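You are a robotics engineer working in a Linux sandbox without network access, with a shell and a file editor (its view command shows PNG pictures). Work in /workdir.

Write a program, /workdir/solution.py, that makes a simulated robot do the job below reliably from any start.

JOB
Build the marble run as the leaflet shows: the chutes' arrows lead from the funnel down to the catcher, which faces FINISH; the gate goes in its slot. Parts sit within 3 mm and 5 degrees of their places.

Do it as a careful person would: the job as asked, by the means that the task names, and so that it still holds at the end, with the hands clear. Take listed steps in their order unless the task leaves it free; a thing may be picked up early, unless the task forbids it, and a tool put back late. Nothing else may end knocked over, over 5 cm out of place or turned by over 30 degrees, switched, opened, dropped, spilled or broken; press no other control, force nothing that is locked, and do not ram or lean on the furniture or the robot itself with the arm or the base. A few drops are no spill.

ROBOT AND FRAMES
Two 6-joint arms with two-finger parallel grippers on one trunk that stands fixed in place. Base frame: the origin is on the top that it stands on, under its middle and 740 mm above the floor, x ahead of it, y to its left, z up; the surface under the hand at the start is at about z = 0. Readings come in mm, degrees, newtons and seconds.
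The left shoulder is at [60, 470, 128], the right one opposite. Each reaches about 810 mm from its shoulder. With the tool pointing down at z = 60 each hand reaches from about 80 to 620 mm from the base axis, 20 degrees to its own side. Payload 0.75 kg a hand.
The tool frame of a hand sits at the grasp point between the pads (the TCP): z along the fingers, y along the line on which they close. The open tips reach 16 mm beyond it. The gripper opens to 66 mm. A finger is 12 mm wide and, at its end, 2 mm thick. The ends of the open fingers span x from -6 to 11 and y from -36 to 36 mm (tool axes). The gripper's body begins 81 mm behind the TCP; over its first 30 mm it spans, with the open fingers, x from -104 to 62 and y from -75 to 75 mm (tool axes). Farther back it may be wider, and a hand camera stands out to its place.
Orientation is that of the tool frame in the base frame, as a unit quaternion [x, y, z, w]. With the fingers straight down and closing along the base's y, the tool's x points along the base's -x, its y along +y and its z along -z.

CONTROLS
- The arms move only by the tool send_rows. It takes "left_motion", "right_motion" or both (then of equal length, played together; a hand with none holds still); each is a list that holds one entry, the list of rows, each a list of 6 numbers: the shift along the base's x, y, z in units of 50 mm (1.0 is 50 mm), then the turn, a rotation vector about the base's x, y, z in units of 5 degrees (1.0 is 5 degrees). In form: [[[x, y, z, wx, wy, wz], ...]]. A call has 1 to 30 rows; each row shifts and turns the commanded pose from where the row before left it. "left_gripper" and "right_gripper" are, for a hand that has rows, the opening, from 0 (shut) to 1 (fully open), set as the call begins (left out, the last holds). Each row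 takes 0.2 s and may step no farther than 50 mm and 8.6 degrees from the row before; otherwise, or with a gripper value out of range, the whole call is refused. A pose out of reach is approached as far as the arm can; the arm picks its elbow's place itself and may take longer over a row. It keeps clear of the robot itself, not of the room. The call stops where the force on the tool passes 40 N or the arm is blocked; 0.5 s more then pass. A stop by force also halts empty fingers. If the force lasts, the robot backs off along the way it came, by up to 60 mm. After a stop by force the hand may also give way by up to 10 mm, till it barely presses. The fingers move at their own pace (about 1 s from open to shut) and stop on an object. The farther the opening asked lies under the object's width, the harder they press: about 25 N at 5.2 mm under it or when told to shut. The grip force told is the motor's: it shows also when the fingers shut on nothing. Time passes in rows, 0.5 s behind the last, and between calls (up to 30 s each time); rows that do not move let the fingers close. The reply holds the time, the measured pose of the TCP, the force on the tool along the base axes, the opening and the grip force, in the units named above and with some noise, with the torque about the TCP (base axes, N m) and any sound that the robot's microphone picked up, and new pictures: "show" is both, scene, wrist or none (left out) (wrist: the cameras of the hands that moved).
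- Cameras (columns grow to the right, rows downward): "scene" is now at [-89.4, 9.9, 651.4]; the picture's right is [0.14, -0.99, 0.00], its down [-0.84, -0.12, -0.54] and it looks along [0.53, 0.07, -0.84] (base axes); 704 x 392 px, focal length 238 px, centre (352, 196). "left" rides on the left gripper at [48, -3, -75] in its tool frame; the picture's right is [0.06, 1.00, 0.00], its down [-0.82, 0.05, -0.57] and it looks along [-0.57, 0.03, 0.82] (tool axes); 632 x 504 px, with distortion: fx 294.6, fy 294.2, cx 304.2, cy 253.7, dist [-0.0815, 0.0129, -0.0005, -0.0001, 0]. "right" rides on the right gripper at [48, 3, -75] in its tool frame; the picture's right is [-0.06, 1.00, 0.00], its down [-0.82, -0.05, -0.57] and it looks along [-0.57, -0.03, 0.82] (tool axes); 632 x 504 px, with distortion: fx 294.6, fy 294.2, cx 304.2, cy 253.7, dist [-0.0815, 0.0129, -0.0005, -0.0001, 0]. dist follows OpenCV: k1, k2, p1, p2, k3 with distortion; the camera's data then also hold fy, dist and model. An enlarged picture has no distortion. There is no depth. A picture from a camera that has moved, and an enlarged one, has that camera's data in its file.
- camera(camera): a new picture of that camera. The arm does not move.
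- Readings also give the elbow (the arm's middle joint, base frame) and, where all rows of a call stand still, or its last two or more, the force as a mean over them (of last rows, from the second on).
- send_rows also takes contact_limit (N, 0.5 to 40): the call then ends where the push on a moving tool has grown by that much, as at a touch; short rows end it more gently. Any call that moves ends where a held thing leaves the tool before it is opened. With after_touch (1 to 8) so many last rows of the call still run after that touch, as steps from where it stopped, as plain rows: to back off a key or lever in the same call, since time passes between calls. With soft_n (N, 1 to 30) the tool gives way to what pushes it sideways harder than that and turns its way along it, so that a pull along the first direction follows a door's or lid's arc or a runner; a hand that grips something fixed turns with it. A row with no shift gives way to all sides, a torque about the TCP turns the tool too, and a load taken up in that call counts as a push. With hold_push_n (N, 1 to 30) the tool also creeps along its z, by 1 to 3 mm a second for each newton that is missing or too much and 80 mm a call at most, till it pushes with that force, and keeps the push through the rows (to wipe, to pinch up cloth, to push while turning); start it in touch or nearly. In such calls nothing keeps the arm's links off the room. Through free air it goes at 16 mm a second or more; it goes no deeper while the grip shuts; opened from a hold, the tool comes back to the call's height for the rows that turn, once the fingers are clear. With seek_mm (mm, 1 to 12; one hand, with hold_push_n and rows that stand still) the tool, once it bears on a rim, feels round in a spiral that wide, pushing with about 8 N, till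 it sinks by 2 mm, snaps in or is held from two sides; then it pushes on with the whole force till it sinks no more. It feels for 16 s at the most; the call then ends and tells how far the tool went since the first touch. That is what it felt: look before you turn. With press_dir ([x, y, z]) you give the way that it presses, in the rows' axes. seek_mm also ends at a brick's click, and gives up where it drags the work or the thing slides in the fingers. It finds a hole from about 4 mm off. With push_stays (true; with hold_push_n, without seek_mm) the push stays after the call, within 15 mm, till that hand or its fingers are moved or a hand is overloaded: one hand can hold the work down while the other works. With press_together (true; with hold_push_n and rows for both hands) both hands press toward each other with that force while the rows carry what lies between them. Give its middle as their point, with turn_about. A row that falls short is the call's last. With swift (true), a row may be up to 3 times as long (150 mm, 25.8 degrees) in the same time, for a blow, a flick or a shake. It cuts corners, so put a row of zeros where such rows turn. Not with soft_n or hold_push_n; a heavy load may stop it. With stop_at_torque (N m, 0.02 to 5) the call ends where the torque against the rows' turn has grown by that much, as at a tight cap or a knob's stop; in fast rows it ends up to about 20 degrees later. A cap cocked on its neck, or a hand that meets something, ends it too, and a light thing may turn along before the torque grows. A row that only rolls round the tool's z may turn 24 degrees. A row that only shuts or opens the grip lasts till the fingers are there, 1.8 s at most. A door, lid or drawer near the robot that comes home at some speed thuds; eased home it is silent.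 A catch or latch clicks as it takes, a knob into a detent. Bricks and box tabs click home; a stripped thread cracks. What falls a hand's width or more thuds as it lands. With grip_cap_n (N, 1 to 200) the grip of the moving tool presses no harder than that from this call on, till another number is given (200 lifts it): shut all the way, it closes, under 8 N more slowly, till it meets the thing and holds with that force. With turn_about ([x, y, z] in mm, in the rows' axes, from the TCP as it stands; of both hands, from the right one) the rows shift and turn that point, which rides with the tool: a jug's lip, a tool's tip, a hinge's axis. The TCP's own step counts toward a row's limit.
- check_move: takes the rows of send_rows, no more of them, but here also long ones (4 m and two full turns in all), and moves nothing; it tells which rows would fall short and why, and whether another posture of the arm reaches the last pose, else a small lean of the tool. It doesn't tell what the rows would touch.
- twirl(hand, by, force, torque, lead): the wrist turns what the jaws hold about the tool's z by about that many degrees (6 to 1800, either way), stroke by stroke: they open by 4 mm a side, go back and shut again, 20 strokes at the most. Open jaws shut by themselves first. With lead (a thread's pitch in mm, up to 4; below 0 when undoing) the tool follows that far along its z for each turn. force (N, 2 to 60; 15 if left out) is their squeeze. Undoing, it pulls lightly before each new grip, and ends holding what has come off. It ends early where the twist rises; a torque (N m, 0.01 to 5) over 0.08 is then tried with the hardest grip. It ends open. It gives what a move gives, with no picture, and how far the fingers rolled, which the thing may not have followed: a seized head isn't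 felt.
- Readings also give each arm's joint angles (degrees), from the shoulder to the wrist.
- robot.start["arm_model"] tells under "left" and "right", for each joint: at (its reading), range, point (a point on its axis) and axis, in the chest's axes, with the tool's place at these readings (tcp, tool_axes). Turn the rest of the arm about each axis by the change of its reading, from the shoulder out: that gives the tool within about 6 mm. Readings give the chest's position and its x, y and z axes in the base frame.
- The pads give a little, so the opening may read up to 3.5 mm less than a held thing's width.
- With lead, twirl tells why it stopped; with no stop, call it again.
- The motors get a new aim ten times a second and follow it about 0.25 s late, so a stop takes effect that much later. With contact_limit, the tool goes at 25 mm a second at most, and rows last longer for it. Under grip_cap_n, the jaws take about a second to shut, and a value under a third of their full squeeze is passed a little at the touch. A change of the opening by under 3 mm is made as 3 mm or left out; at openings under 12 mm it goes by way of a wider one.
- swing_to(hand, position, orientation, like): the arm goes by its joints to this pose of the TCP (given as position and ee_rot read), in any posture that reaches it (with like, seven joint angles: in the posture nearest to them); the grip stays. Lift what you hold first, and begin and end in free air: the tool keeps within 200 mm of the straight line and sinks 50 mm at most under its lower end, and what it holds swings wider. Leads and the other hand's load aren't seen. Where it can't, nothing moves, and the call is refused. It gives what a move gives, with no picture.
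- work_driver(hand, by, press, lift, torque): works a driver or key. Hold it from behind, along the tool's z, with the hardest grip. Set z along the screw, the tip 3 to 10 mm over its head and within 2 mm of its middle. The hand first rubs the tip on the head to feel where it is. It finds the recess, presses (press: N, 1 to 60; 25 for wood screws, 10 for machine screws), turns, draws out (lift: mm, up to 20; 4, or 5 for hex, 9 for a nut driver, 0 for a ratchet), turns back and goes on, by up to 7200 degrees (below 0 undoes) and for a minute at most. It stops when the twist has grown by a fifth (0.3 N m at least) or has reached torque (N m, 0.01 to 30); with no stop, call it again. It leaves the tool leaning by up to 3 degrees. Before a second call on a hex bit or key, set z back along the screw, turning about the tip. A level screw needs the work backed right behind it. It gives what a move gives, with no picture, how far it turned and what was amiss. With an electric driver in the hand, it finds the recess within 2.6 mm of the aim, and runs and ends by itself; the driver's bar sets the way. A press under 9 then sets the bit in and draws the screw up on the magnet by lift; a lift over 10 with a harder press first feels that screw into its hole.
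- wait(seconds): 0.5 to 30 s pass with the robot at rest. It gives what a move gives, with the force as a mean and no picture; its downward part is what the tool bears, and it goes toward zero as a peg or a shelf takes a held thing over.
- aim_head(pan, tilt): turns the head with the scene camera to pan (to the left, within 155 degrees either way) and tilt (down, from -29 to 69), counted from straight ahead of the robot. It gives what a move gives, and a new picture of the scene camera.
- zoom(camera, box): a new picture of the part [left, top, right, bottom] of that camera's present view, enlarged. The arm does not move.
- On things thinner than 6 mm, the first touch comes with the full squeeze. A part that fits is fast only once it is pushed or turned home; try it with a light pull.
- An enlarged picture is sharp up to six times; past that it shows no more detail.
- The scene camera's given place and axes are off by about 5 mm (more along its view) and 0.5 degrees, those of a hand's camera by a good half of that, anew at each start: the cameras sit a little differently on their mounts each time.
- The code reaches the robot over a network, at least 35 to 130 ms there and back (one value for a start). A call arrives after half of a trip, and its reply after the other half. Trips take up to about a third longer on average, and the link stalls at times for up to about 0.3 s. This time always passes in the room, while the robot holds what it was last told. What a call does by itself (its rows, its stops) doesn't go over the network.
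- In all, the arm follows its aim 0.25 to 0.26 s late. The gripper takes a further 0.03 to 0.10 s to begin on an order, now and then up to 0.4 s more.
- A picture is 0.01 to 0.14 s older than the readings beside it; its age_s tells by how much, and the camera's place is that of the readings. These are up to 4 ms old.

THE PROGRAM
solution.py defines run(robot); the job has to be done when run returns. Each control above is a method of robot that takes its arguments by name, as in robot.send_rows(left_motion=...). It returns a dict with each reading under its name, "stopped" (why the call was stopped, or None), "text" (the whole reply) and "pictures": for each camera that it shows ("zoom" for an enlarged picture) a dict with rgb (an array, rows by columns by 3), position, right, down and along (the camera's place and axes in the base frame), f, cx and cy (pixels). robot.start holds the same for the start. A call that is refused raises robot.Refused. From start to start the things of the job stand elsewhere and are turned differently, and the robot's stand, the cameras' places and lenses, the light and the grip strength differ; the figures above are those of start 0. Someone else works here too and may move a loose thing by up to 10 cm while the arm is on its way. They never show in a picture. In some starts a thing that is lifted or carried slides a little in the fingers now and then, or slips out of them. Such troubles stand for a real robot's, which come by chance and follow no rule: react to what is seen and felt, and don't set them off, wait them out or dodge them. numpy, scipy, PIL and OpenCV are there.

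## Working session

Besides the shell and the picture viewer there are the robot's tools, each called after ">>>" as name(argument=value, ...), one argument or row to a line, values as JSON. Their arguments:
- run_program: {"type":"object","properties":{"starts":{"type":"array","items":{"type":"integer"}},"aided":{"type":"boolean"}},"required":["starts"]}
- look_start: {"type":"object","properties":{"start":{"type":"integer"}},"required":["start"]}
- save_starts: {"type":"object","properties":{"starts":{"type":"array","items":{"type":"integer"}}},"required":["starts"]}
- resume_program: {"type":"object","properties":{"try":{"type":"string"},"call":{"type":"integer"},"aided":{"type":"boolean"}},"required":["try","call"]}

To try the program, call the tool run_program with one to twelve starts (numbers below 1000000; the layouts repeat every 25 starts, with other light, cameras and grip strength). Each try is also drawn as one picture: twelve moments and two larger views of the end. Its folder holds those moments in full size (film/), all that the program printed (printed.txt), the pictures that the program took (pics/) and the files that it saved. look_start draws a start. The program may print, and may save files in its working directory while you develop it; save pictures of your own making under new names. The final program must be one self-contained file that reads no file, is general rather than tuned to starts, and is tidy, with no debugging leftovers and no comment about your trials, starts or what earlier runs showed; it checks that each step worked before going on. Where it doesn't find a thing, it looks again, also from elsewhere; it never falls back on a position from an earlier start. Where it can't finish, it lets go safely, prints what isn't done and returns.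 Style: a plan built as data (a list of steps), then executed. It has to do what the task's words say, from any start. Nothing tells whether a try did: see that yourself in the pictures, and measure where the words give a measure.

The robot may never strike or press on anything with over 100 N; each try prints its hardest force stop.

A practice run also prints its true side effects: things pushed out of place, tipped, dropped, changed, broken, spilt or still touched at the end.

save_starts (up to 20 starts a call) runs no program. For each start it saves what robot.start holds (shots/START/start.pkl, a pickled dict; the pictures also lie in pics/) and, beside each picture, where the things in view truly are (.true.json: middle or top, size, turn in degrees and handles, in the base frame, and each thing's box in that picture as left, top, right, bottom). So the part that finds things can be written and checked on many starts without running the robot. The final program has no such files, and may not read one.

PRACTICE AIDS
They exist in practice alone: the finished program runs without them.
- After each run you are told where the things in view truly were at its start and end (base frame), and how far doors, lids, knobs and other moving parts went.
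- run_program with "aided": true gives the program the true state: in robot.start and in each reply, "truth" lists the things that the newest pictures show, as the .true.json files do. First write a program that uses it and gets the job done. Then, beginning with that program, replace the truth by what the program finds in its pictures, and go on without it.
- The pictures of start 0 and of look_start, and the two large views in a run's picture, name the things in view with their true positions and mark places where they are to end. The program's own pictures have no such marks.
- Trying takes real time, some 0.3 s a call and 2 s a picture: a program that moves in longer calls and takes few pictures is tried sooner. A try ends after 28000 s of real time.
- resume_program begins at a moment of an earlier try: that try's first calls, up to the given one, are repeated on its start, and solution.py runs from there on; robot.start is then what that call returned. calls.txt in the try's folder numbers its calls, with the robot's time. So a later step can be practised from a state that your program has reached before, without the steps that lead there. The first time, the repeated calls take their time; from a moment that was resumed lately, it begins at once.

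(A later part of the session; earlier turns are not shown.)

```bash
cd /workdir && ls && cat build.sh && ./build.sh && wc -l solution.py src/*.py && grep -n "devlog\|DROP" solution.py | head
```

```text
L
bak
body.pkl
body2.pkl
build.sh
cal.pkl
calobs.pkl
dev.py
devdrop.py
devlog.py
ed.py
exp1.py
exp2.py
exp3.py
exp4.py
exp5.py
geo.py
geo2.py
geo3.py
kin.py
lib.py
mont.py
old_b_shape0.py
pics
runs
shots
show.py
solution.py
src
start0
state.py
stats.py
t1.py
t10.py
t11.py
t12.py
t13.py
t14.py
t15.py
t16.py
t17.py
t18.py
t19.py
t2.py
t20.py
t21.py
t22.py
t23.py
t24.py
t25.py
t26.py
t27.py
t28.py
t29.py
t3.py
t30.py
t31.py
t32.py
t33.py
t34.py
t35.py
t36.py
t37.py
t38.py
t39.py
t4.py
t40.py
t41.py
t42.py
t43.py
t44.py
t45.py
t5.py
t6.py
t7.py
t8.py
t9.py
tab.py
vis0.py
#!/bin/bash
# usage: build.sh [extra file]; concatenates src/*.py (and an extra file) into solution.py
cd /workdir && cat src/*.py $@ > solution.py && python3 -c "import ast;ast.parse(open('/workdir/solution.py').read())"
  1831 solution.py
   107 src/a_geom.py
   251 src/b_shapes.py
   294 src/c_vision.py
   295 src/d_bench.py
   220 src/e_arm.py
   231 src/f_plan.py
   433 src/g_build.py
  3662 total
```

```bash
cd /workdir && cp -r src bak/src_5 && cp solution.py bak/solution_5.py && cat src/a_geom.py src/d_bench.py src/f_plan.py
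```

```text
import copy
import itertools
from contextlib import suppress
from dataclasses import dataclass
from functools import cache

import cv2
import numpy as np
from scipy.optimize import least_squares
from scipy.spatial import ConvexHull
from scipy.spatial.transform import Rotation

# ---------------------------------------------------------------- poses (4 x 4 matrices, mm and degrees)

UP = np.array([0.0, 0.0, 1.0])


def rot(axis, deg):
    c, s = np.cos(np.radians(deg)), np.sin(np.radians(deg))
    i, j = {"x": (1, 2), "y": (2, 0), "z": (0, 1)}[axis]
    R = np.eye(3)
    R[i, i], R[i, j], R[j, i], R[j, j] = c, -s, s, c
    return R


def pose(p=(0, 0, 0), R=np.eye(3)):
    T = np.eye(4)
    T[:3, :3], T[:3, 3] = R, p
    return T


def inv(T):
    return pose(-T[:3, :3].T @ T[:3, 3], T[:3, :3].T)


def moved(T, P):
    return np.asarray(P, float) @ T[:3, :3].T + T[:3, 3]


def placed(T, balls):
    return np.c_[moved(T, balls[:, :3]), balls[:, 3]]


def twist(v):
    return pose(v[:3], Rotation.from_rotvec(np.radians(v[3:])).as_matrix())


def untwist(T):
    return np.r_[T[:3, 3], np.degrees(Rotation.from_matrix(T[:3, :3]).as_rotvec())]


def shifted(T, d):
    return pose(T[:3, 3] + d, T[:3, :3])


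def difference(A, B):
    """Shift and turn, in the outer frame, that take pose B to pose A."""
    return untwist(pose(A[:3, 3] - B[:3, 3], A[:3, :3] @ B[:3, :3].T))


def stepped(T, d):
    return pose(T[:3, 3] + d[:3], twist(d)[:3, :3] @ T[:3, :3])


def heading(v):
    return np.degrees(np.arctan2(v[1], v[0]))


def angle(a, b):
    return np.degrees(np.arccos(np.clip(a @ b / np.linalg.norm(a) / np.linalg.norm(b), -1, 1)))


def pointing(p, yaw, lean=0.0):
    """Tool pose with the fingers down, swung by lean towards yaw; the camera is on the side away from yaw."""
    return pose(p, rot("z", yaw) @ rot("y", 180 - lean))


# ---------------------------------------------------------------- arm kinematics

UPPER_ARM, FOREARM, HAND, KINK = 305.94, 300.0, 200.0, 11.31
JOINT_LOW = np.array([-170.0, -100, 6, -170, 12, -171])
JOINT_HIGH = np.array([170.0, 66, 174, 170, 122, 171])


def chain(shoulder, q):
    """Elbow, wrist and tool pose at joint angles q."""
    waist = rot("z", q[0])
    elbow = shoulder + waist @ rot("y", q[1] + KINK)[:, 2] * UPPER_ARM
    fore = waist @ rot("y", q[1] + q[2])
    wrist = elbow + fore[:, 2] * FOREARM
    R = fore @ rot("z", q[3]) @ rot("y", q[4]) @ rot("z", q[5])
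    return elbow, wrist, pose(wrist + R[:, 2] * HAND, R)


def solve_joints(shoulder, T):
    """Joint angles (elbow up, wrist bent down) for tool pose T, or None where the arm is too short."""
    w = T[:3, 3] - T[:3, 2] * HAND - shoulder
    d = np.linalg.norm(w)
    if not 40 < d < UPPER_ARM + FOREARM - 0.5:
        return None
    at_shoulder = np.degrees(np.arccos((UPPER_ARM**2 + d * d - FOREARM**2) / (2 * UPPER_ARM * d)))
    at_elbow = np.degrees(np.arccos((UPPER_ARM**2 + FOREARM**2 - d * d) / (2 * UPPER_ARM * FOREARM)))
    q = [heading(w), angle(w, UP) - at_shoulder - KINK, 180 - at_elbow + KINK]
    M = (rot("z", q[0]) @ rot("y", q[1] + q[2])).T @ T[:3, :3]
    return np.array(q + [heading(M[:, 2]), angle(M[:, 2], UP), heading((-M[2, 0], M[2, 1]))])


# ---------------------------------------------------------------- the parts and the bench

WALL = 3.0


@dataclass(eq=False)
class Grip:
    """The tool's pose in the part's frame, the part's width there, and how far the grip is from the plainest one.

    A grip that is not firm serves only to turn a part over.
    """
    T: np.ndarray
    width: float
    oddness: float = 0.0
    firm: bool = True

    @property
    def opening(self):
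        return min(self.width + 14, 66)

    def squared(self, hold):
        """A part's pose in the tool frame, less the shifts and turns that the pads leave no room for."""
        return twist(untwist(hold @ self.T) * [1, 0, 1, 0, 1, 0]) @ inv(self.T)


@dataclass(eq=False)
class Kind:
    """A sort of part: rests are the ways it can lie, the usual one first; twins are turns that leave it the same."""
    name: str
    shape: Shape
    rests: list
    twins: list
    grips: list

    def __post_init__(self):
        self.grips = [grip for grip in self.grips if grip.width == WALL
                      or self.shape.clearance(placed(grip.T, np.vstack(hand_balls(grip.opening)))) > 2]
        corners = self.shape.corners()
        self.middle = (corners.min(0) + corners.max(0)) / 2
        self.radius = np.linalg.norm(corners - self.middle, axis=1).max()
        self.balls = np.c_[corners[::3], np.zeros(len(corners[::3]))]
        self.feet = corners[corners[:, 2] < 0.1]

    def lying(self, rest, yaw, place):
        """Its pose at rest with its middle over a place on a level surface."""
        T = pose(R=rot("z", yaw) @ rest) @ pose(-self.middle)
        return shifted(T, place - UP * moved(T, self.shape.corners())[:, 2].min())

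    def yaws(self, rest, step):
        alike = len(self.twins) if abs(rest[2, 2]) > 0.99 else 1
        return np.arange(0, 360 / alike, step if alike <= 2 else 360)


def grips(point, width, yaws, leans, depth=6.0, plainest=0.0, oddness=0.0, firm=True, roll=0.0):
    """Grips on a point of the part, which comes to lie depth beyond the TCP; a roll of 90 closes along its z.

    A positive lean brings the camera down, where it sees less.
    """
    return [Grip(pose(point, rot("x", roll)) @ pointing((0, 0, 0), yaw, lean) @ pose((-3.5, 0, -depth)), width,
                 oddness + firm * ((lean - plainest) / (17 if lean > plainest else 30)) ** 2, firm)
            for yaw in yaws for lean in leans]


def both_ways(*angles):
    return [sign * a for a in angles for sign in (1, -1)]


def make_kinds():
    upright, over = np.eye(3), rot("y", 180)
    same, round_about = [np.eye(4)], [pose(R=rot("z", yaw)) for yaw in range(0, 360, 15)]
    leans, from_below = [0, *both_ways(10, 20, 30, 40, 50)], both_ways(130, 135, 140)

    def on_a_side(roll=0.0):
        return [rot("x", side * 90) @ rot("z", -side * roll) for side in (1, -1)]

    def lengthwise(x, trough):
        """Grips on the cup or the spigot at x; the trough leaves the cup towards the sign of trough."""
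        return (grips((x - 0.9 * trough, 0, 33), 36.2, (90, -90), [0, *both_ways(20, 40, 45, 50)], oddness=8, firm=False)
                + grips((x, 0, 2), 29.2, (90, -90), from_below, depth=13, oddness=8, firm=False))

    def by_the_wall(radius, rim):
        return [grip for y in both_ways(radius)
                for grip in grips((0, y, rim - 5), WALL, [0], leans[:7], depth=10, oddness=9, firm=False)]

    kinds = [
        Kind("funnel", make_funnel(), [upright, rot("y", 55), rot("y", 88), over], round_about,
             grips((0, 0, 25), 56.8, [0], leans) + grips((0, 0, 25), 56.8, [0], from_below, depth=9, firm=False)
             + by_the_wall(26.9, 32)),
        Kind("catcher", make_catcher(), [upright, *on_a_side(8.6), over], same,
             grips((0, 0, 24), 38, (0, 180), leans) + grips((0, 0, 24), 38, both_ways(35, 145), leans[:7], oddness=1)
             + grips((33, 0, 16.5), 22, (0, 180), leans, oddness=4) + lengthwise(0, 1)),
        Kind("column", make_column(), [upright, rot("y", 90), over], round_about,
             grips((0, 0, 24), 38, [0], leans + [-60]) + grips((0, 0, 24), 38, [0], from_below, firm=False)
             + by_the_wall(17.7, 40)),
        Kind("gate", make_gate(), [rot("y", 90), rot("x", 90), over], [np.eye(4), pose(R=rot("z", 180))],
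             [grip for yaw, width in ((0, 21), (90, 14))
              for grip in grips((0, 0, 26), width, [yaw], (-55, -60, -65, -70), depth=13.5, plainest=-65, oddness=yaw / 45)
              + grips((0, 0, 26), width, [yaw], both_ways(75, 90, 105, 135), depth=13.5, firm=False)]
             + grips((0, 0, 16.4), 33, (0, 180), range(0, 180, 15), depth=12.5, oddness=4, firm=False, roll=90))]
    for colour in ("blue", "red", "purple", "green"):
        slotted = colour == "green"
        kinds.append(Kind(colour + " chute", make_chute(colour, slotted), [upright, *on_a_side(), over], same,
                          grips((0, 0, 16.5), 27.8 if slotted else 22, (0, 180), leans) + lengthwise(65, -1)))
    return {kind.name: kind for kind in kinds}


@dataclass(eq=False)
class Part:
    kind: Kind
    T: np.ndarray
    seated: bool = False
    of_use: bool = True

    @property
    def middle(self):
        return moved(self.T, self.kind.middle)

    def apart_from(self, others):
        return all(np.linalg.norm(self.middle - other.middle) > 22 for other in others if other.kind is self.kind)


def level(T):
    return pose((*T[:2, 3], 0), rot("z", heading(T[:, 0])))


def loosely(T, across, up, tilt, turn):
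    """A spread given along the world's axes, in the frame of a thing at pose T."""
    R = np.square(T[:3, :3].T)
    return np.sqrt(np.r_[R @ np.square([across, across, up]), R @ np.square([tilt, tilt, turn])])


def pixels_of(mask, stride):
    return stride * np.argwhere(mask[::stride, ::stride])[:, ::-1]


def sight(view, kind, guesses, blockers=()):
    """The best fit of a part near one of the guesses (pose, spread); a later one that differs has to be clearly better."""
    best = None
    for T, spread in guesses:
        local = view.around(moved(T, kind.middle), kind.radius + 3 * max(spread[:3]) + 6)
        fit = locate(local, kind.shape, T, np.array(spread), blockers)
        best = best or fit
        margin = min(0.02 + 0.015 * np.linalg.norm(difference(fit.T, best.T)), 0.12)
        if fit.match * min((fit.count + 1) / (best.count + 1), 1) > best.match + margin:
            best = fit
        if best.match > 0.8:
            break
    return best


class Bench:
    """What stands where. The world frame is the base frame, set level on the top by the sight of the board."""

    def __init__(self, kinds):
        self.kinds, self.parts, self.clutter = kinds, [], Shape()
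        self.board_shape, self.leaflet_shape, self.robot_shape = make_board(), make_leaflet(), make_robot()
        self.board = self.leaflet = self.view = self.top = None
        self.base, self.wall, self.vacated = np.eye(4), np.inf, []

    def fixtures(self):
        return [(self.robot_shape, self.base)] + [(self.leaflet_shape, self.leaflet)] * (self.leaflet is not None)

    def loose(self, name=None):
        return [part for part in self.parts if not part.seated and name in (None, part.kind.name)]

    def structure(self, parts=None):
        """Those parts, or else the board with all that is built on it, in the board's frame."""
        shape = Shape()
        if not parts:
            shape.include(self.board_shape, np.eye(4))
        for part in parts or [part for part in self.parts if part.seated]:
            shape.include(part.kind.shape, inv(self.board) @ part.T)
        return shape

    def others(self, *without):
        return [(part.kind.shape, part.T) for part in self.parts if part not in without]

    def obstacles(self, without=None):
        shape = Shape()
        for other, T in self.fixtures() + [(self.board_shape, self.board)] + self.others(without):
            shape.include(other, T)
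        shape.box((min(self.wall, 900), -1500, 0), (1500, 1500, 1000))
        return shape

    def forget(self, part):
        """Note that a part is no longer where it was."""
        self.parts.remove(part)
        self.vacated.append(part)

    def over_board(self, P, margin=0.0):
        return abs(moved(inv(self.board), P)[..., :2]).max(-1) < 114.6 + margin

    def on_top(self, P):
        return (P[:, :2] @ self.top[:, :2].T + self.top[:, 2]).max(1) < 0

    def is_clear(self, p, radius, parts=()):
        """Whether a ball at p is outside the robot, the leaflet and those parts."""
        return all(shape.clearance(np.r_[moved(inv(T), p), radius][None]) > 0 for shape, T in [*self.fixtures(), *parts])

    def find_board(self, view):
        """Find the board, and put the view's camera right by it."""
        grey = cv2.erode(view.mask("grey").astype(np.uint8), np.ones((61, 61), np.uint8))
        seeds = view.on_level(pixels_of(grey, 6), PLATE) - PLATE * UP
        seeds = seeds[(seeds[:, 0] > 100) & (seeds[:, 0] < 560) & (abs(seeds[:, 1]) < 350)]
        built = self.board is not None
        shape = self.structure() if built else self.board_shape
        turns = [pose(R=rot("z", yaw)) for yaw in range(0, 360, 6)]
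        guesses = [self.board] * built + search(view, self.board_shape, seeds, turns, "grey", 8, 5)
        fits = [locate(view.around(moved(T, shape.corners()), 35), shape, T, (6, 6, 5, 0.5, 0.5, 3)) for T in guesses]
        best = max(fits, key=lambda fit: fit.match, default=Fit(None))
        if best.match < 0.55:
            return False
        if not built:
            self.board = level(best.T)
        elif np.linalg.norm(difference(best.T, self.board)) > 12:
            self.move_board(level(best.T))
        view.T = self.board @ inv(best.T) @ view.T
        return True

    def move_board(self, T):
        for part in self.parts:
            if part.seated:
                part.T = T @ inv(self.board) @ part.T
        self.board = T

    def find_surroundings(self, view):
        """Find the top's outline, the wall behind it and the leaflet."""
        P = view.on_level(pixels_of(opened(view.mask("wood"), 15), 8), 0)
        P = P[(abs(P[:, :2]) < 1000).all(1)]
        self.top, self.wall = ConvexHull(P[:, :2]).equations, np.percentile(P[abs(P[:, 1]) < 600, 0], 99.8)
        white = opened(view.mask("white"), 5)
        seeds = view.on_level(pixels_of(grown(white, 2) & grown(~white, 2), 3), 0)
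        seeds = seeds[(seeds[:, 0] > self.board[0, 3]) & (seeds[:, 0] < self.wall - 60) & (abs(seeds[:, 1]) < 400)]
        turns = [pose(R=rot("z", yaw)) for yaw in range(-30, 31, 3)]
        shape = self.leaflet_shape
        fits = [locate(view.around(moved(T, shape.corners()), 35), shape, T, (6, 6, 2, 0.3, 1, 2))
                for T in search(view, shape, seeds, turns, None, 8, 6)]
        best = max(fits, key=lambda fit: fit.match, default=Fit(None))
        if best.match > 0.45:
            self.leaflet = level(best.T)

    def guesses(self, view, kind, rest, count, known):
        """Poses in which parts that lie that way, on the top or on the board, may be in the view."""
        scale, colour = view.scale(view.on_level(view.centre, 0)[0]), kind.shape.colour
        uv = pixels_of(grown(opened(view.mask(colour), 2), scale * (10 if colour == "white" else 2)), max(int(2 * scale), 1))
        if not len(uv):
            return []
        turns = [kind.lying(rest, yaw, np.zeros(3)) for yaw in kind.yaws(rest, 8 if kind.radius > 50 else 15)]
        lift = moved(turns[0], kind.middle)
        on_table, on_plate = (view.on_level(uv, z + lift[2]) for z in (0, PLATE))
        seeds = np.vstack([on_table[~self.over_board(on_table)], on_plate[self.over_board(on_plate)]])
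        seeds = seeds[self.on_top(seeds)]
        return search(view, kind.shape, seeds[view.sees(seeds, known)] - lift, turns, colour,
                      4 if kind.radius > 25 else 2.5, 4 + 2 * count)

    def find(self, view, kind, count, hints=(), doubted=()):
        """Add up to count parts of a kind from the view; hints are poses to try too, doubted are places to pass over."""
        found = []
        for rests in (kind.rests[:1], kind.rests[1:]):
            if len(found) < count:
                known = self.fixtures() + self.others()
                guesses = [(T, loosely(T, 3, 1.5, 0.7, 5)) for rest in rests
                           for T in self.guesses(view, kind, rest, count, known)]
                guesses += [(T, np.array([6, 6, 5, 8, 8, 8])) for T in hints]
                fits = [locate(view.around(moved(T, kind.middle), kind.radius + 25), kind.shape, T, spread, known, False)
                        for T, spread in guesses]
                for fit in sorted(fits, key=lambda fit: -fit.match):
                    part = Part(kind, fit.T)
                    if (fit.match > 0.62 and len(found) < count and part.apart_from([*self.parts, *doubted])
                            and self.is_clear(part.middle, 3)):
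                        found.append(part)
                        self.parts.append(part)
        return found

    def find_clutter(self, view):
        """Whatever else lies about, as low prisms."""
        odd = ~view.mask("wood")
        for shape, T in self.others():
            odd &= ~grown(view.silhouette(shape, T), 4)
        self.clutter = Shape()
        for contour in cv2.findContours(opened(odd, 9).astype(np.uint8), cv2.RETR_LIST, cv2.CHAIN_APPROX_NONE)[0]:
            P = view.on_level(contour[::4, 0], 5)
            if len(P) > 8 and 10 < np.ptp(P[:, :2], axis=0).max() < 110 and self.on_top(P).all():
                self.clutter.piece(np.vstack([P - 5 * UP, P + 11 * UP]))

    def unseen_places(self):
        """Places short of the leaflet that something hides from the scene camera, the widest patches' middles first."""
        P = np.array(list(itertools.product(np.arange(-140, self.board[0, 3] + 190, 30), range(-720, 721, 30), [10.0])))
        P[self.over_board(P), 2] += PLATE
        P = P[self.on_top(P) & [self.is_clear(p, 12, self.others()) for p in P]]
        u, v = np.clip(np.rint(self.view.pixels(P)), 0, self.view.size - 1).astype(int).T
        bare = self.view.mask("wood")[v, u] | self.over_board(P, 10)
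        P = P[~(bare & self.view.sees(P, self.others()))]
        width = (np.linalg.norm(P[:, None] - P, axis=2) < 65).sum(1)
        return P[np.argsort(np.linalg.norm(P - self.board[:3, 3], axis=1) - 30 * np.minimum(width, 9))]

# ---------------------------------------------------------------- choosing grips and paths

HOVER = 48.0


@dataclass(frozen=True)
class Skew:
    """How far a hand that is short of room stands aside of a grip, and turned; closing, the fingers square the part."""
    aside: float = 0.0
    turn: float = 0.0

    def tool(self, T, grip):
        square = T @ grip.T
        return stepped(square, np.r_[self.aside * square[:3, 1], 0, 0, self.turn])

    def opening(self, grip):
        return min(grip.opening + 2 * abs(self.aside) + 0.3 * abs(self.turn), 66)


SQUARE = Skew()
SKEWS = [Skew(aside, turn) for aside in (0, 10, -10) for turn in (0, 10, -10, 20, -20)]


@dataclass
class Stance:
    """How a hand stands at a part: the part's pose as the grip counts it, and the joint angles there and above."""
    T: np.ndarray
    q: np.ndarray
    hover: np.ndarray
    cost: float
    skew: Skew = SQUARE


@dataclass
class Move:
    """One pick and place; it is final where it ends in the marble run rather than on the top."""
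    part: Part
    arm: Arm
    grip: Grip
    take: Stance
    put: Stance
    final: bool
    cost: float


def short_of(value, wanted, unit):
    return (max(wanted - value, 0) / unit) ** 2


def awkwardness(q):
    return (short_of(q[2], 50, 20) + short_of(q[2], 35, 5) + short_of(q[4], 35, 12) + short_of(-q[4], -110, 8)
            + (q[3] / 70) ** 2 + short_of(-abs(q[5]), -135, 20) + (q[5] / 250) ** 2)


class Planner:
    def __init__(self, bench, arms):
        self.bench, self.arms, self.failures = bench, arms, []

    def crowding(self, arm, q, opening, obstacles):
        fingers, body = arm.balls(q, opening)
        floor = np.where(self.bench.over_board(fingers[:, :3]), PLATE, 0)
        near = fingers[fingers[:, 2] - floor > 8]
        tips = obstacles.clearance(near if floor.any() and len(near) < len(fingers) else fingers, 12)
        bulk = min(obstacles.clearance(body, 25), 2 * (body[:, 2] - body[:, 3]).min())
        leeway = arm.leeway(q, opening)
        if (fingers[:, 2] - floor).min() < 0.5 or tips < 1 or bulk < 3 or leeway < -10:
            return np.inf
        clutter = self.bench.clutter.clearance(np.vstack([fingers, body]), 8)
        return short_of(tips, 12, 4) + short_of(bulk, 25, 8) + short_of(clutter, 8, 5) + short_of(leeway, 10, 4)

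    def stance(self, arm, kind, T, grip, obstacles, limit=np.inf, skews=(SQUARE,)):
        """The best way for an arm to take that grip on a part at pose T, if there is one that costs under limit."""
        reachable = []
        for twin, skew in itertools.product(kind.twins, skews):
            tool = skew.tool(T @ twin, grip)
            q = arm.joints_for(tool, 3) if tool[2, 2] < -0.3 and abs(tool[2, 1]) < 0.3 else None
            hover = None if q is None else arm.joints_for(shifted(tool, HOVER * UP), 1)
            if hover is not None and abs(hover - q).max() < 35:
                failed = sum(who is arm and np.linalg.norm(difference(tool, where)) < 25 for who, where in self.failures)
                cost = (awkwardness(q) + awkwardness(hover)) / 2 + 40 * tool[2, 1] ** 2 + 4 * failed
                if skew != SQUARE:
                    fingers = placed(inv(T @ twin) @ tool, hand_balls(round(skew.opening(grip)))[0])
                    cost += 3 + (skew.turn / 10) ** 2 if kind.shape.clearance(fingers) > 3 else np.inf
                reachable.append(Stance(T @ twin, q, hover, cost, skew))
        best = None
        for stance in sorted(reachable, key=lambda s: s.cost):
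            if stance.cost < limit:
                stance.cost += self.crowding(arm, stance.q, stance.skew.opening(grip), obstacles)
                if stance.cost < limit:
                    best, limit = stance, stance.cost
        return best

    def stances(self, kind, T, obstacles, skews=(SQUARE,)):
        found = {(arm, grip): self.stance(arm, kind, T, grip, obstacles, skews=skews)
                 for arm in self.arms for grip in kind.grips}
        return {key: stance for key, stance in found.items() if stance}

    def takes(self, part, obstacles):
        """The ways to pick a part up; skewed ones too, where the square ones are all poor."""
        found = self.stances(part.kind, part.T, obstacles)
        if all(stance.cost > 10 for stance in found.values()):
            found = self.stances(part.kind, part.T, obstacles, SKEWS)
        return found

    def cheapest(self, kind, T, obstacles, partners, limit):
        """Of the arms and grips that serve at the other end, the one best at pose T too: (cost, arm, grip, stance)."""
        best = None
        for (arm, grip), other in sorted(partners.items(), key=lambda item: item[1].cost + item[0][1].oddness):
            sunk = other.cost + grip.oddness
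            stance = self.stance(arm, kind, T, grip, obstacles, limit - sunk) if sunk < limit else None
            if stance:
                limit = sunk + stance.cost
                best = limit, arm, grip, stance
        return best

    def free_places(self, kind, rest, obstacles, count):
        """Poses in which a part can be set down on a clear patch of the top, with what their tightness costs."""
        rng, bench, yaws = np.random.default_rng(len(self.failures)), self.bench, np.arange(0, 360, 15)
        T0 = kind.lying(rest, 0, np.zeros(3))
        for _ in range(20 * count):
            place = rng.uniform(40, 560), np.clip(rng.normal(0, 170), -340, 340), 0
            T = pose(place, rot("z", rng.choice(yaws))) @ T0
            balls = placed(T, kind.balls)
            gap = min(obstacles.clearance(balls, 35), bench.clutter.clearance(balls, 35))
            if gap > 12 and not bench.over_board(balls[:, :3], 12).any() and bench.on_top(balls[:, :3]).all():
                yield T, short_of(gap, 35, 15)
                count -= 1
                if not count:
                    return

    def by_way_of_the_top(self, part, takes, puts, obstacles, limit):
        """The first of two moves, which sets the part down for the other hand or for another grip."""
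        kind, best = part.kind, None
        for T, cost in self.free_places(kind, kind.rests[0], obstacles, 260):
            second = self.cheapest(kind, T, obstacles, puts, limit - cost)
            first = second and self.cheapest(kind, T, obstacles, takes, limit - cost - second[0])
            if first:
                limit, (_, arm, grip, stance) = cost + first[0] + second[0], first
                best = Move(part, arm, grip, takes[arm, grip], stance, False, limit + 7)
        return best

    def aside(self, part, takes=None):
        """A move that leaves a part nearer to its usual way up, or else just elsewhere."""
        kind, obstacles = part.kind, self.bench.obstacles(without=part)
        takes = takes or self.takes(part, obstacles)
        for rest in kind.rests:
            options = [(found[0] + cost, *found[1:]) for T, cost in self.free_places(kind, rest, obstacles, 60)
                       if (found := self.cheapest(kind, T, obstacles, takes, np.inf))]
            if options:
                cost, arm, grip, stance = min(options, key=lambda option: option[0])
                return Move(part, arm, grip, takes[arm, grip], stance, False, cost + 30)
        return None

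    def move(self, part, goal):
        """The next move that brings a part towards its goal, or None."""
        obstacles = self.bench.obstacles(without=part)
        takes, puts = self.takes(part, obstacles), self.stances(part.kind, goal, obstacles)
        puts = {(arm, grip): stance for (arm, grip), stance in puts.items() if grip.firm}
        if not takes or not puts:
            return None
        moves = [Move(part, arm, grip, take, puts[arm, grip], True, take.cost + puts[arm, grip].cost + grip.oddness)
                 for (arm, grip), take in takes.items() if (arm, grip) in puts]
        best = min(moves, key=lambda move: move.cost, default=None)
        limit = best.cost - 7 if best else np.inf
        if limit > min(s.cost for s in takes.values()) + min(s.cost for s in puts.values()):
            best = self.by_way_of_the_top(part, takes, puts, obstacles, limit) or best
        return best or self.aside(part, takes)

    def gap_at(self, arm, q, obstacles):
        """The room around an arm, allowing for what it holds to slide down, and for a loose part to be anywhere."""
        balls = np.vstack(arm.balls(q, arm.gap))
        load = placed(arm.tool_at(q) @ arm.hold, arm.held.kind.balls) if arm.held else balls[:0]
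        floor = min((balls[:, 2] - balls[:, 3]).min(), load[:, 2].min(initial=np.inf)) - 25
        return min(obstacles.clearance(np.vstack([balls, load, load - [0, 0, 18, 0]]), 30), floor,
                   arm.leeway(q, arm.gap) + 10)

    def raised(self, arm, q):
        """Joint angles higher and higher above q, drawn in where the arm is too short, and the tucked posture."""
        T, steps = arm.tool_at(q), [[]]
        inward = (arm.shoulder - T[:3, 3]) * [1, 1, 0] / np.linalg.norm((arm.shoulder - T[:3, 3])[:2])
        for rise in (30, 70, 120, 180):
            for pull in (0, 0.3, 0.7, 1.2, -0.3, -0.7):
                up = arm.joints_for(shifted(T, rise * (UP + pull * inward)), 1)
                if up is not None and abs(up - q).max() < 60:
                    steps.append([up])
                    break
        return steps + [steps[-1] + [np.r_[q[0], arm.park[1:5], q[5]]]]

    def path(self, arm, goal):
        """Joint waypoints to the goal that keep clear of everything, no higher than need be."""
        obstacles = self.bench.obstacles(without=arm.held)
        ends = [self.gap_at(arm, q, obstacles) for q in (arm.q, goal)]
        pairs = itertools.product(enumerate(self.raised(arm, arm.q)), enumerate(self.raised(arm, goal)))
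        best, widest = None, -np.inf
        for (_, leaving), (_, coming) in sorted(pairs, key=lambda pair: pair[0][0] + pair[1][0]):
            path, least = [arm.q, *leaving, *coming[::-1], goal], np.inf
            for a, b in zip(path, path[1:]):
                for q in np.linspace(a, b, int(abs(b - a) @ [8, 8, 7, 3, 3, 1.5] / 22) + 2)[1:]:
                    if least > widest:
                        wanted = min(24, *[gap - 2 + 0.25 * np.linalg.norm((arm.tool_at(q) - arm.tool_at(end))[:2, 3])
                                           for gap, end in zip(ends, (arm.q, goal))])
                        least = min(least, self.gap_at(arm, q, obstacles) - wanted)
            if least >= 0:
                return path[1:]
            if least > widest:
                best, widest = path[1:], least
        if widest < -16:
            raise Trouble("no clear path")
        return best

    def viewpoints(self, arm, target, count):
        """Up to count postures from which the hand's camera sees the target from a short way off."""
        rng, obstacles, found = np.random.default_rng(0), self.bench.obstacles(), []
        for _ in range(16 * count if np.linalg.norm(target - arm.shoulder) < 750 else 0):
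            R = (rot("z", heading(target - arm.shoulder)) @ rot("x", rng.uniform(-22, 22))
                 @ pointing(target, 0, rng.uniform(-10, 40))[:3, :3] @ rot("z", rng.uniform(-140, 140)))
            eye = target - R @ [-0.4, 0, 0.92] * rng.uniform(200, 280)
            q = arm.joints_for(pose(eye - R @ arm.lens[:3, 3], R), 8)
            if (q is not None and q[2] > 40 and arm.tool_at(q)[2, 3] > 130 and len(found) < count
                    and not obstacles.hides(target[None], eye, 0)[0] and self.gap_at(arm, q, obstacles) >= 30):
                found.append(q)
        return sorted(found, key=awkwardness)

    def varied_viewpoints(self, arm, target, count):
        """Viewpoints that are as unlike each other as may be."""
        found = self.viewpoints(arm, target, 150)
        chosen = found[:1]
        while len(chosen) < min(count, len(found)):
            chosen.append(max(found, key=lambda q: min(np.linalg.norm((q - c) * [2, 1, 1, 1, 1, 0.5]) for c in chosen)))
        return chosen[:1] + sorted(chosen[1:], key=lambda q: q[5])
```

>>> run_program(
  starts=[302,309,312],
)

```text
start 302: the program ran to its end; ended at 608 s after 238 calls; force stops 0; side effects: none; picture: runs/029_start302/film.png
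truly, at the start (base frame, mm): tower column middle [229.0, -151.0, 20.0], turned -97.0 degrees; tower column middle [144.0, -144.0, 20.0], turned 151.0 degrees; tower column middle [431.0, -320.0, 20.0], turned -82.0 degrees; tower column middle [352.0, 489.0, 20.0], turned 8.0 degrees; tower column middle [433.0, 556.0, 20.0], turned -161.0 degrees; marble chute middle [110.0, 109.0, 20.0], turned 165.0 degrees; marble chute middle [259.0, -409.0, 20.0], turned -68.0 degrees; marble chute middle [454.0, 356.0, 20.0], turned -102.0 degrees; marble chute middle [367.0, -208.0, 20.0], turned -24.0 degrees; marble catcher middle [196.0, 232.0, 20.0], turned -38.0 degrees; start funnel middle [246.0, 367.0, 16.0], turned -7.0 degrees; start gate middle [295.0, -126.0, 7.0], turned 25.0 degrees; marble run board middle [335.0, 30.0, 16.0], turned -90.0 degrees; marble run leaflet middle [622.0, 30.0, 133.0], turned -87.0 degrees; gate rest middle [355.0, -395.0, 8.0], turned -90.0 degrees
truly, at the end (base frame, mm): tower column middle [305.0, -35.0, 43.0], turned -96.0 degrees; tower column middle [305.0, -35.0, 75.0], turned 120.0 degrees; tower column middle [418.0, 30.0, 43.0], turned 172.0 degrees; tower column middle [418.0, 29.0, 139.0], turned 98.0 degrees; tower column middle [305.0, 95.0, 107.0], turned 139.0 degrees; marble chute middle [361.0, 62.0, 75.0], turned 150.0 degrees; marble chute middle [362.0, -3.0, 107.0], turned 30.0 degrees; marble chute middle [305.0, 30.0, 139.0], turned -90.0 degrees; marble chute middle [361.0, 62.0, 171.0], turned 150.0 degrees; marble catcher middle [288.0, 95.0, 43.0], turned -180.0 degrees; start funnel middle [418.0, 29.0, 199.0], turned 114.0 degrees; start gate middle [362.0, 61.0, 181.0], turned -30.0 degrees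; medium spacer middle [275.0, 700.0, 12.0], turned -90.0 degrees; long spacer middle [275.0, 760.0, 17.0], turned -90.0 degrees; thumb nut middle [305.0, 635.0, 7.0], turned -90.0 degrees; short spacer middle [335.0, 700.0, 6.0], turned -90.0 degrees
The marble run is built.

start 309: the program ran to its end; ended at 640 s after 253 calls; force stops 0; side effects: none; picture: runs/029_start309/film.png
truly, at the start (base frame, mm): tower column middle [259.0, -210.0, 20.0], turned 50.0 degrees; tower column middle [450.0, -422.0, 20.0], turned 59.0 degrees; tower column middle [340.0, -537.0, 20.0], turned 89.0 degrees; tower column middle [307.0, 228.0, 20.0], turned -107.0 degrees; tower column middle [124.0, 67.0, 20.0], turned -55.0 degrees; marble chute middle [257.0, 375.0, 20.0], turned 4.0 degrees; marble chute middle [78.0, -283.0, 20.0], turned -132.0 degrees; marble chute middle [416.0, 305.0, 20.0], turned -88.0 degrees; marble chute middle [440.0, -225.0, 20.0], turned 62.0 degrees; marble catcher middle [192.0, 270.0, 20.0], turned 70.0 degrees; start funnel middle [470.0, 516.0, 16.0], turned -74.0 degrees; start gate middle [289.0, -140.0, 7.0], turned -171.0 degrees; marble run board middle [335.0, 30.0, 16.0], turned -90.0 degrees; marble run leaflet middle [629.0, 30.0, 133.0], turned -90.0 degrees; gate rest middle [355.0, -395.0, 8.0], turned -90.0 degrees
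truly, at the end (base frame, mm): tower column middle [305.0, -35.0, 43.0], turned 51.0 degrees; tower column middle [306.0, -35.0, 75.0], turned 106.0 degrees; tower column middle [418.0, 30.0, 139.0], turned 16.0 degrees; tower column middle [305.0, 95.0, 107.0], turned -39.0 degrees; marble chute middle [362.0, 63.0, 75.0], turned 150.0 degrees; marble chute middle [362.0, -2.0, 107.0], turned 30.0 degrees; marble chute middle [305.0, 30.0, 139.0], turned -90.0 degrees; marble chute middle [362.0, 62.0, 171.0], turned 150.0 degrees; marble catcher middle [288.0, 95.0, 43.0], turned -180.0 degrees; start funnel middle [418.0, 30.0, 199.0], turned 91.0 degrees; start gate middle [362.0, 62.0, 181.0], turned -30.0 degrees; medium spacer middle [275.0, 700.0, 12.0], turned -90.0 degrees; long spacer middle [275.0, 760.0, 17.0], turned -90.0 degrees; thumb nut middle [305.0, 635.0, 7.0], turned -90.0 degrees; short spacer middle [335.0, 700.0, 6.0], turned -90.0 degrees; medium spacer middle [335.0, 760.0, 12.0], turned -90.0 degrees
The marble run is built.

start 312: the program ran to its end; ended at 1178 s after 394 calls; force stops 0; side effects: none; picture: runs/029_start312/film.png
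truly, at the start (base frame, mm): tower column middle [247.0, -378.0, 20.0], turned 146.0 degrees; tower column middle [107.0, -123.0, 20.0], turned -125.0 degrees; tower column middle [332.0, -230.0, 20.0], turned 80.0 degrees; tower column middle [127.0, 325.0, 20.0], turned 161.0 degrees; tower column middle [334.0, 169.0, 20.0], turned 104.0 degrees; marble chute middle [316.0, 92.0, 20.0], turned 179.0 degrees; marble chute middle [343.0, -359.0, 20.0], turned -96.0 degrees; marble chute middle [540.0, 200.0, 20.0], turned -5.0 degrees; marble chute middle [437.0, -319.0, 20.0], turned 88.0 degrees; marble catcher middle [327.0, 419.0, 20.0], turned 17.0 degrees; start funnel middle [295.0, 250.0, 16.0], turned -101.0 degrees; start gate middle [593.0, -441.0, 7.0], turned -71.0 degrees; marble run board middle [335.0, -70.0, 16.0], turned -90.0 degrees; marble run leaflet middle [616.0, -81.0, 133.0], turned -93.0 degrees; gate rest middle [355.0, -495.0, 8.0], turned -90.0 degrees
truly, at the end (base frame, mm): tower column middle [305.0, -135.0, 43.0], turned 131.0 degrees; tower column middle [107.0, -123.0, 20.0], turned -125.0 degrees; tower column middle [418.0, -70.0, 43.0], turned 64.0 degrees; tower column middle [127.0, 325.0, 20.0], turned 161.0 degrees; tower column middle [334.0, 169.0, 20.0], turned 104.0 degrees; marble chute middle [361.0, -38.0, 75.0], turned 150.0 degrees; marble chute middle [343.0, -359.0, 20.0], turned -96.0 degrees; marble chute middle [540.0, 200.0, 20.0], turned -5.0 degrees; marble chute middle [437.0, -319.0, 20.0], turned 88.0 degrees; marble catcher middle [288.0, -5.0, 43.0], turned 180.0 degrees; start funnel middle [295.0, 250.0, 16.0], turned -101.0 degrees; start gate middle [593.0, -441.0, 7.0], turned -71.0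 degrees; long spacer middle [275.0, 660.0, 17.0], turned -90.0 degrees; medium spacer middle [275.0, 600.0, 12.0], turned -90.0 degrees; short spacer middle [275.0, 720.0, 6.0], turned -90.0 degrees; medium spacer middle [335.0, 660.0, 12.0], turned -90.0 degrees
Trouble: no clear path
Trouble: no clear path
Trouble: the column is not where it was
Trouble: the column is not where it was
Trouble: no clear path
Trouble: no clear path
Trouble: no clear path
Trouble: no clear path
Trouble: no clear path
Trouble: no clear path
Trouble: no clear path
Not done: column on B, storey 0
Not done: column on B, storey 1
Not done: red chute on B to C, storey 2
Not done: column on A, storey 2
Not done: purple chute on A to B, storey 3
Not done: column on C, storey 3
Not done: green chute on C to A, storey 4
Not done: gate on C to A, storey 4
Not done: funnel on C, storey 5
```

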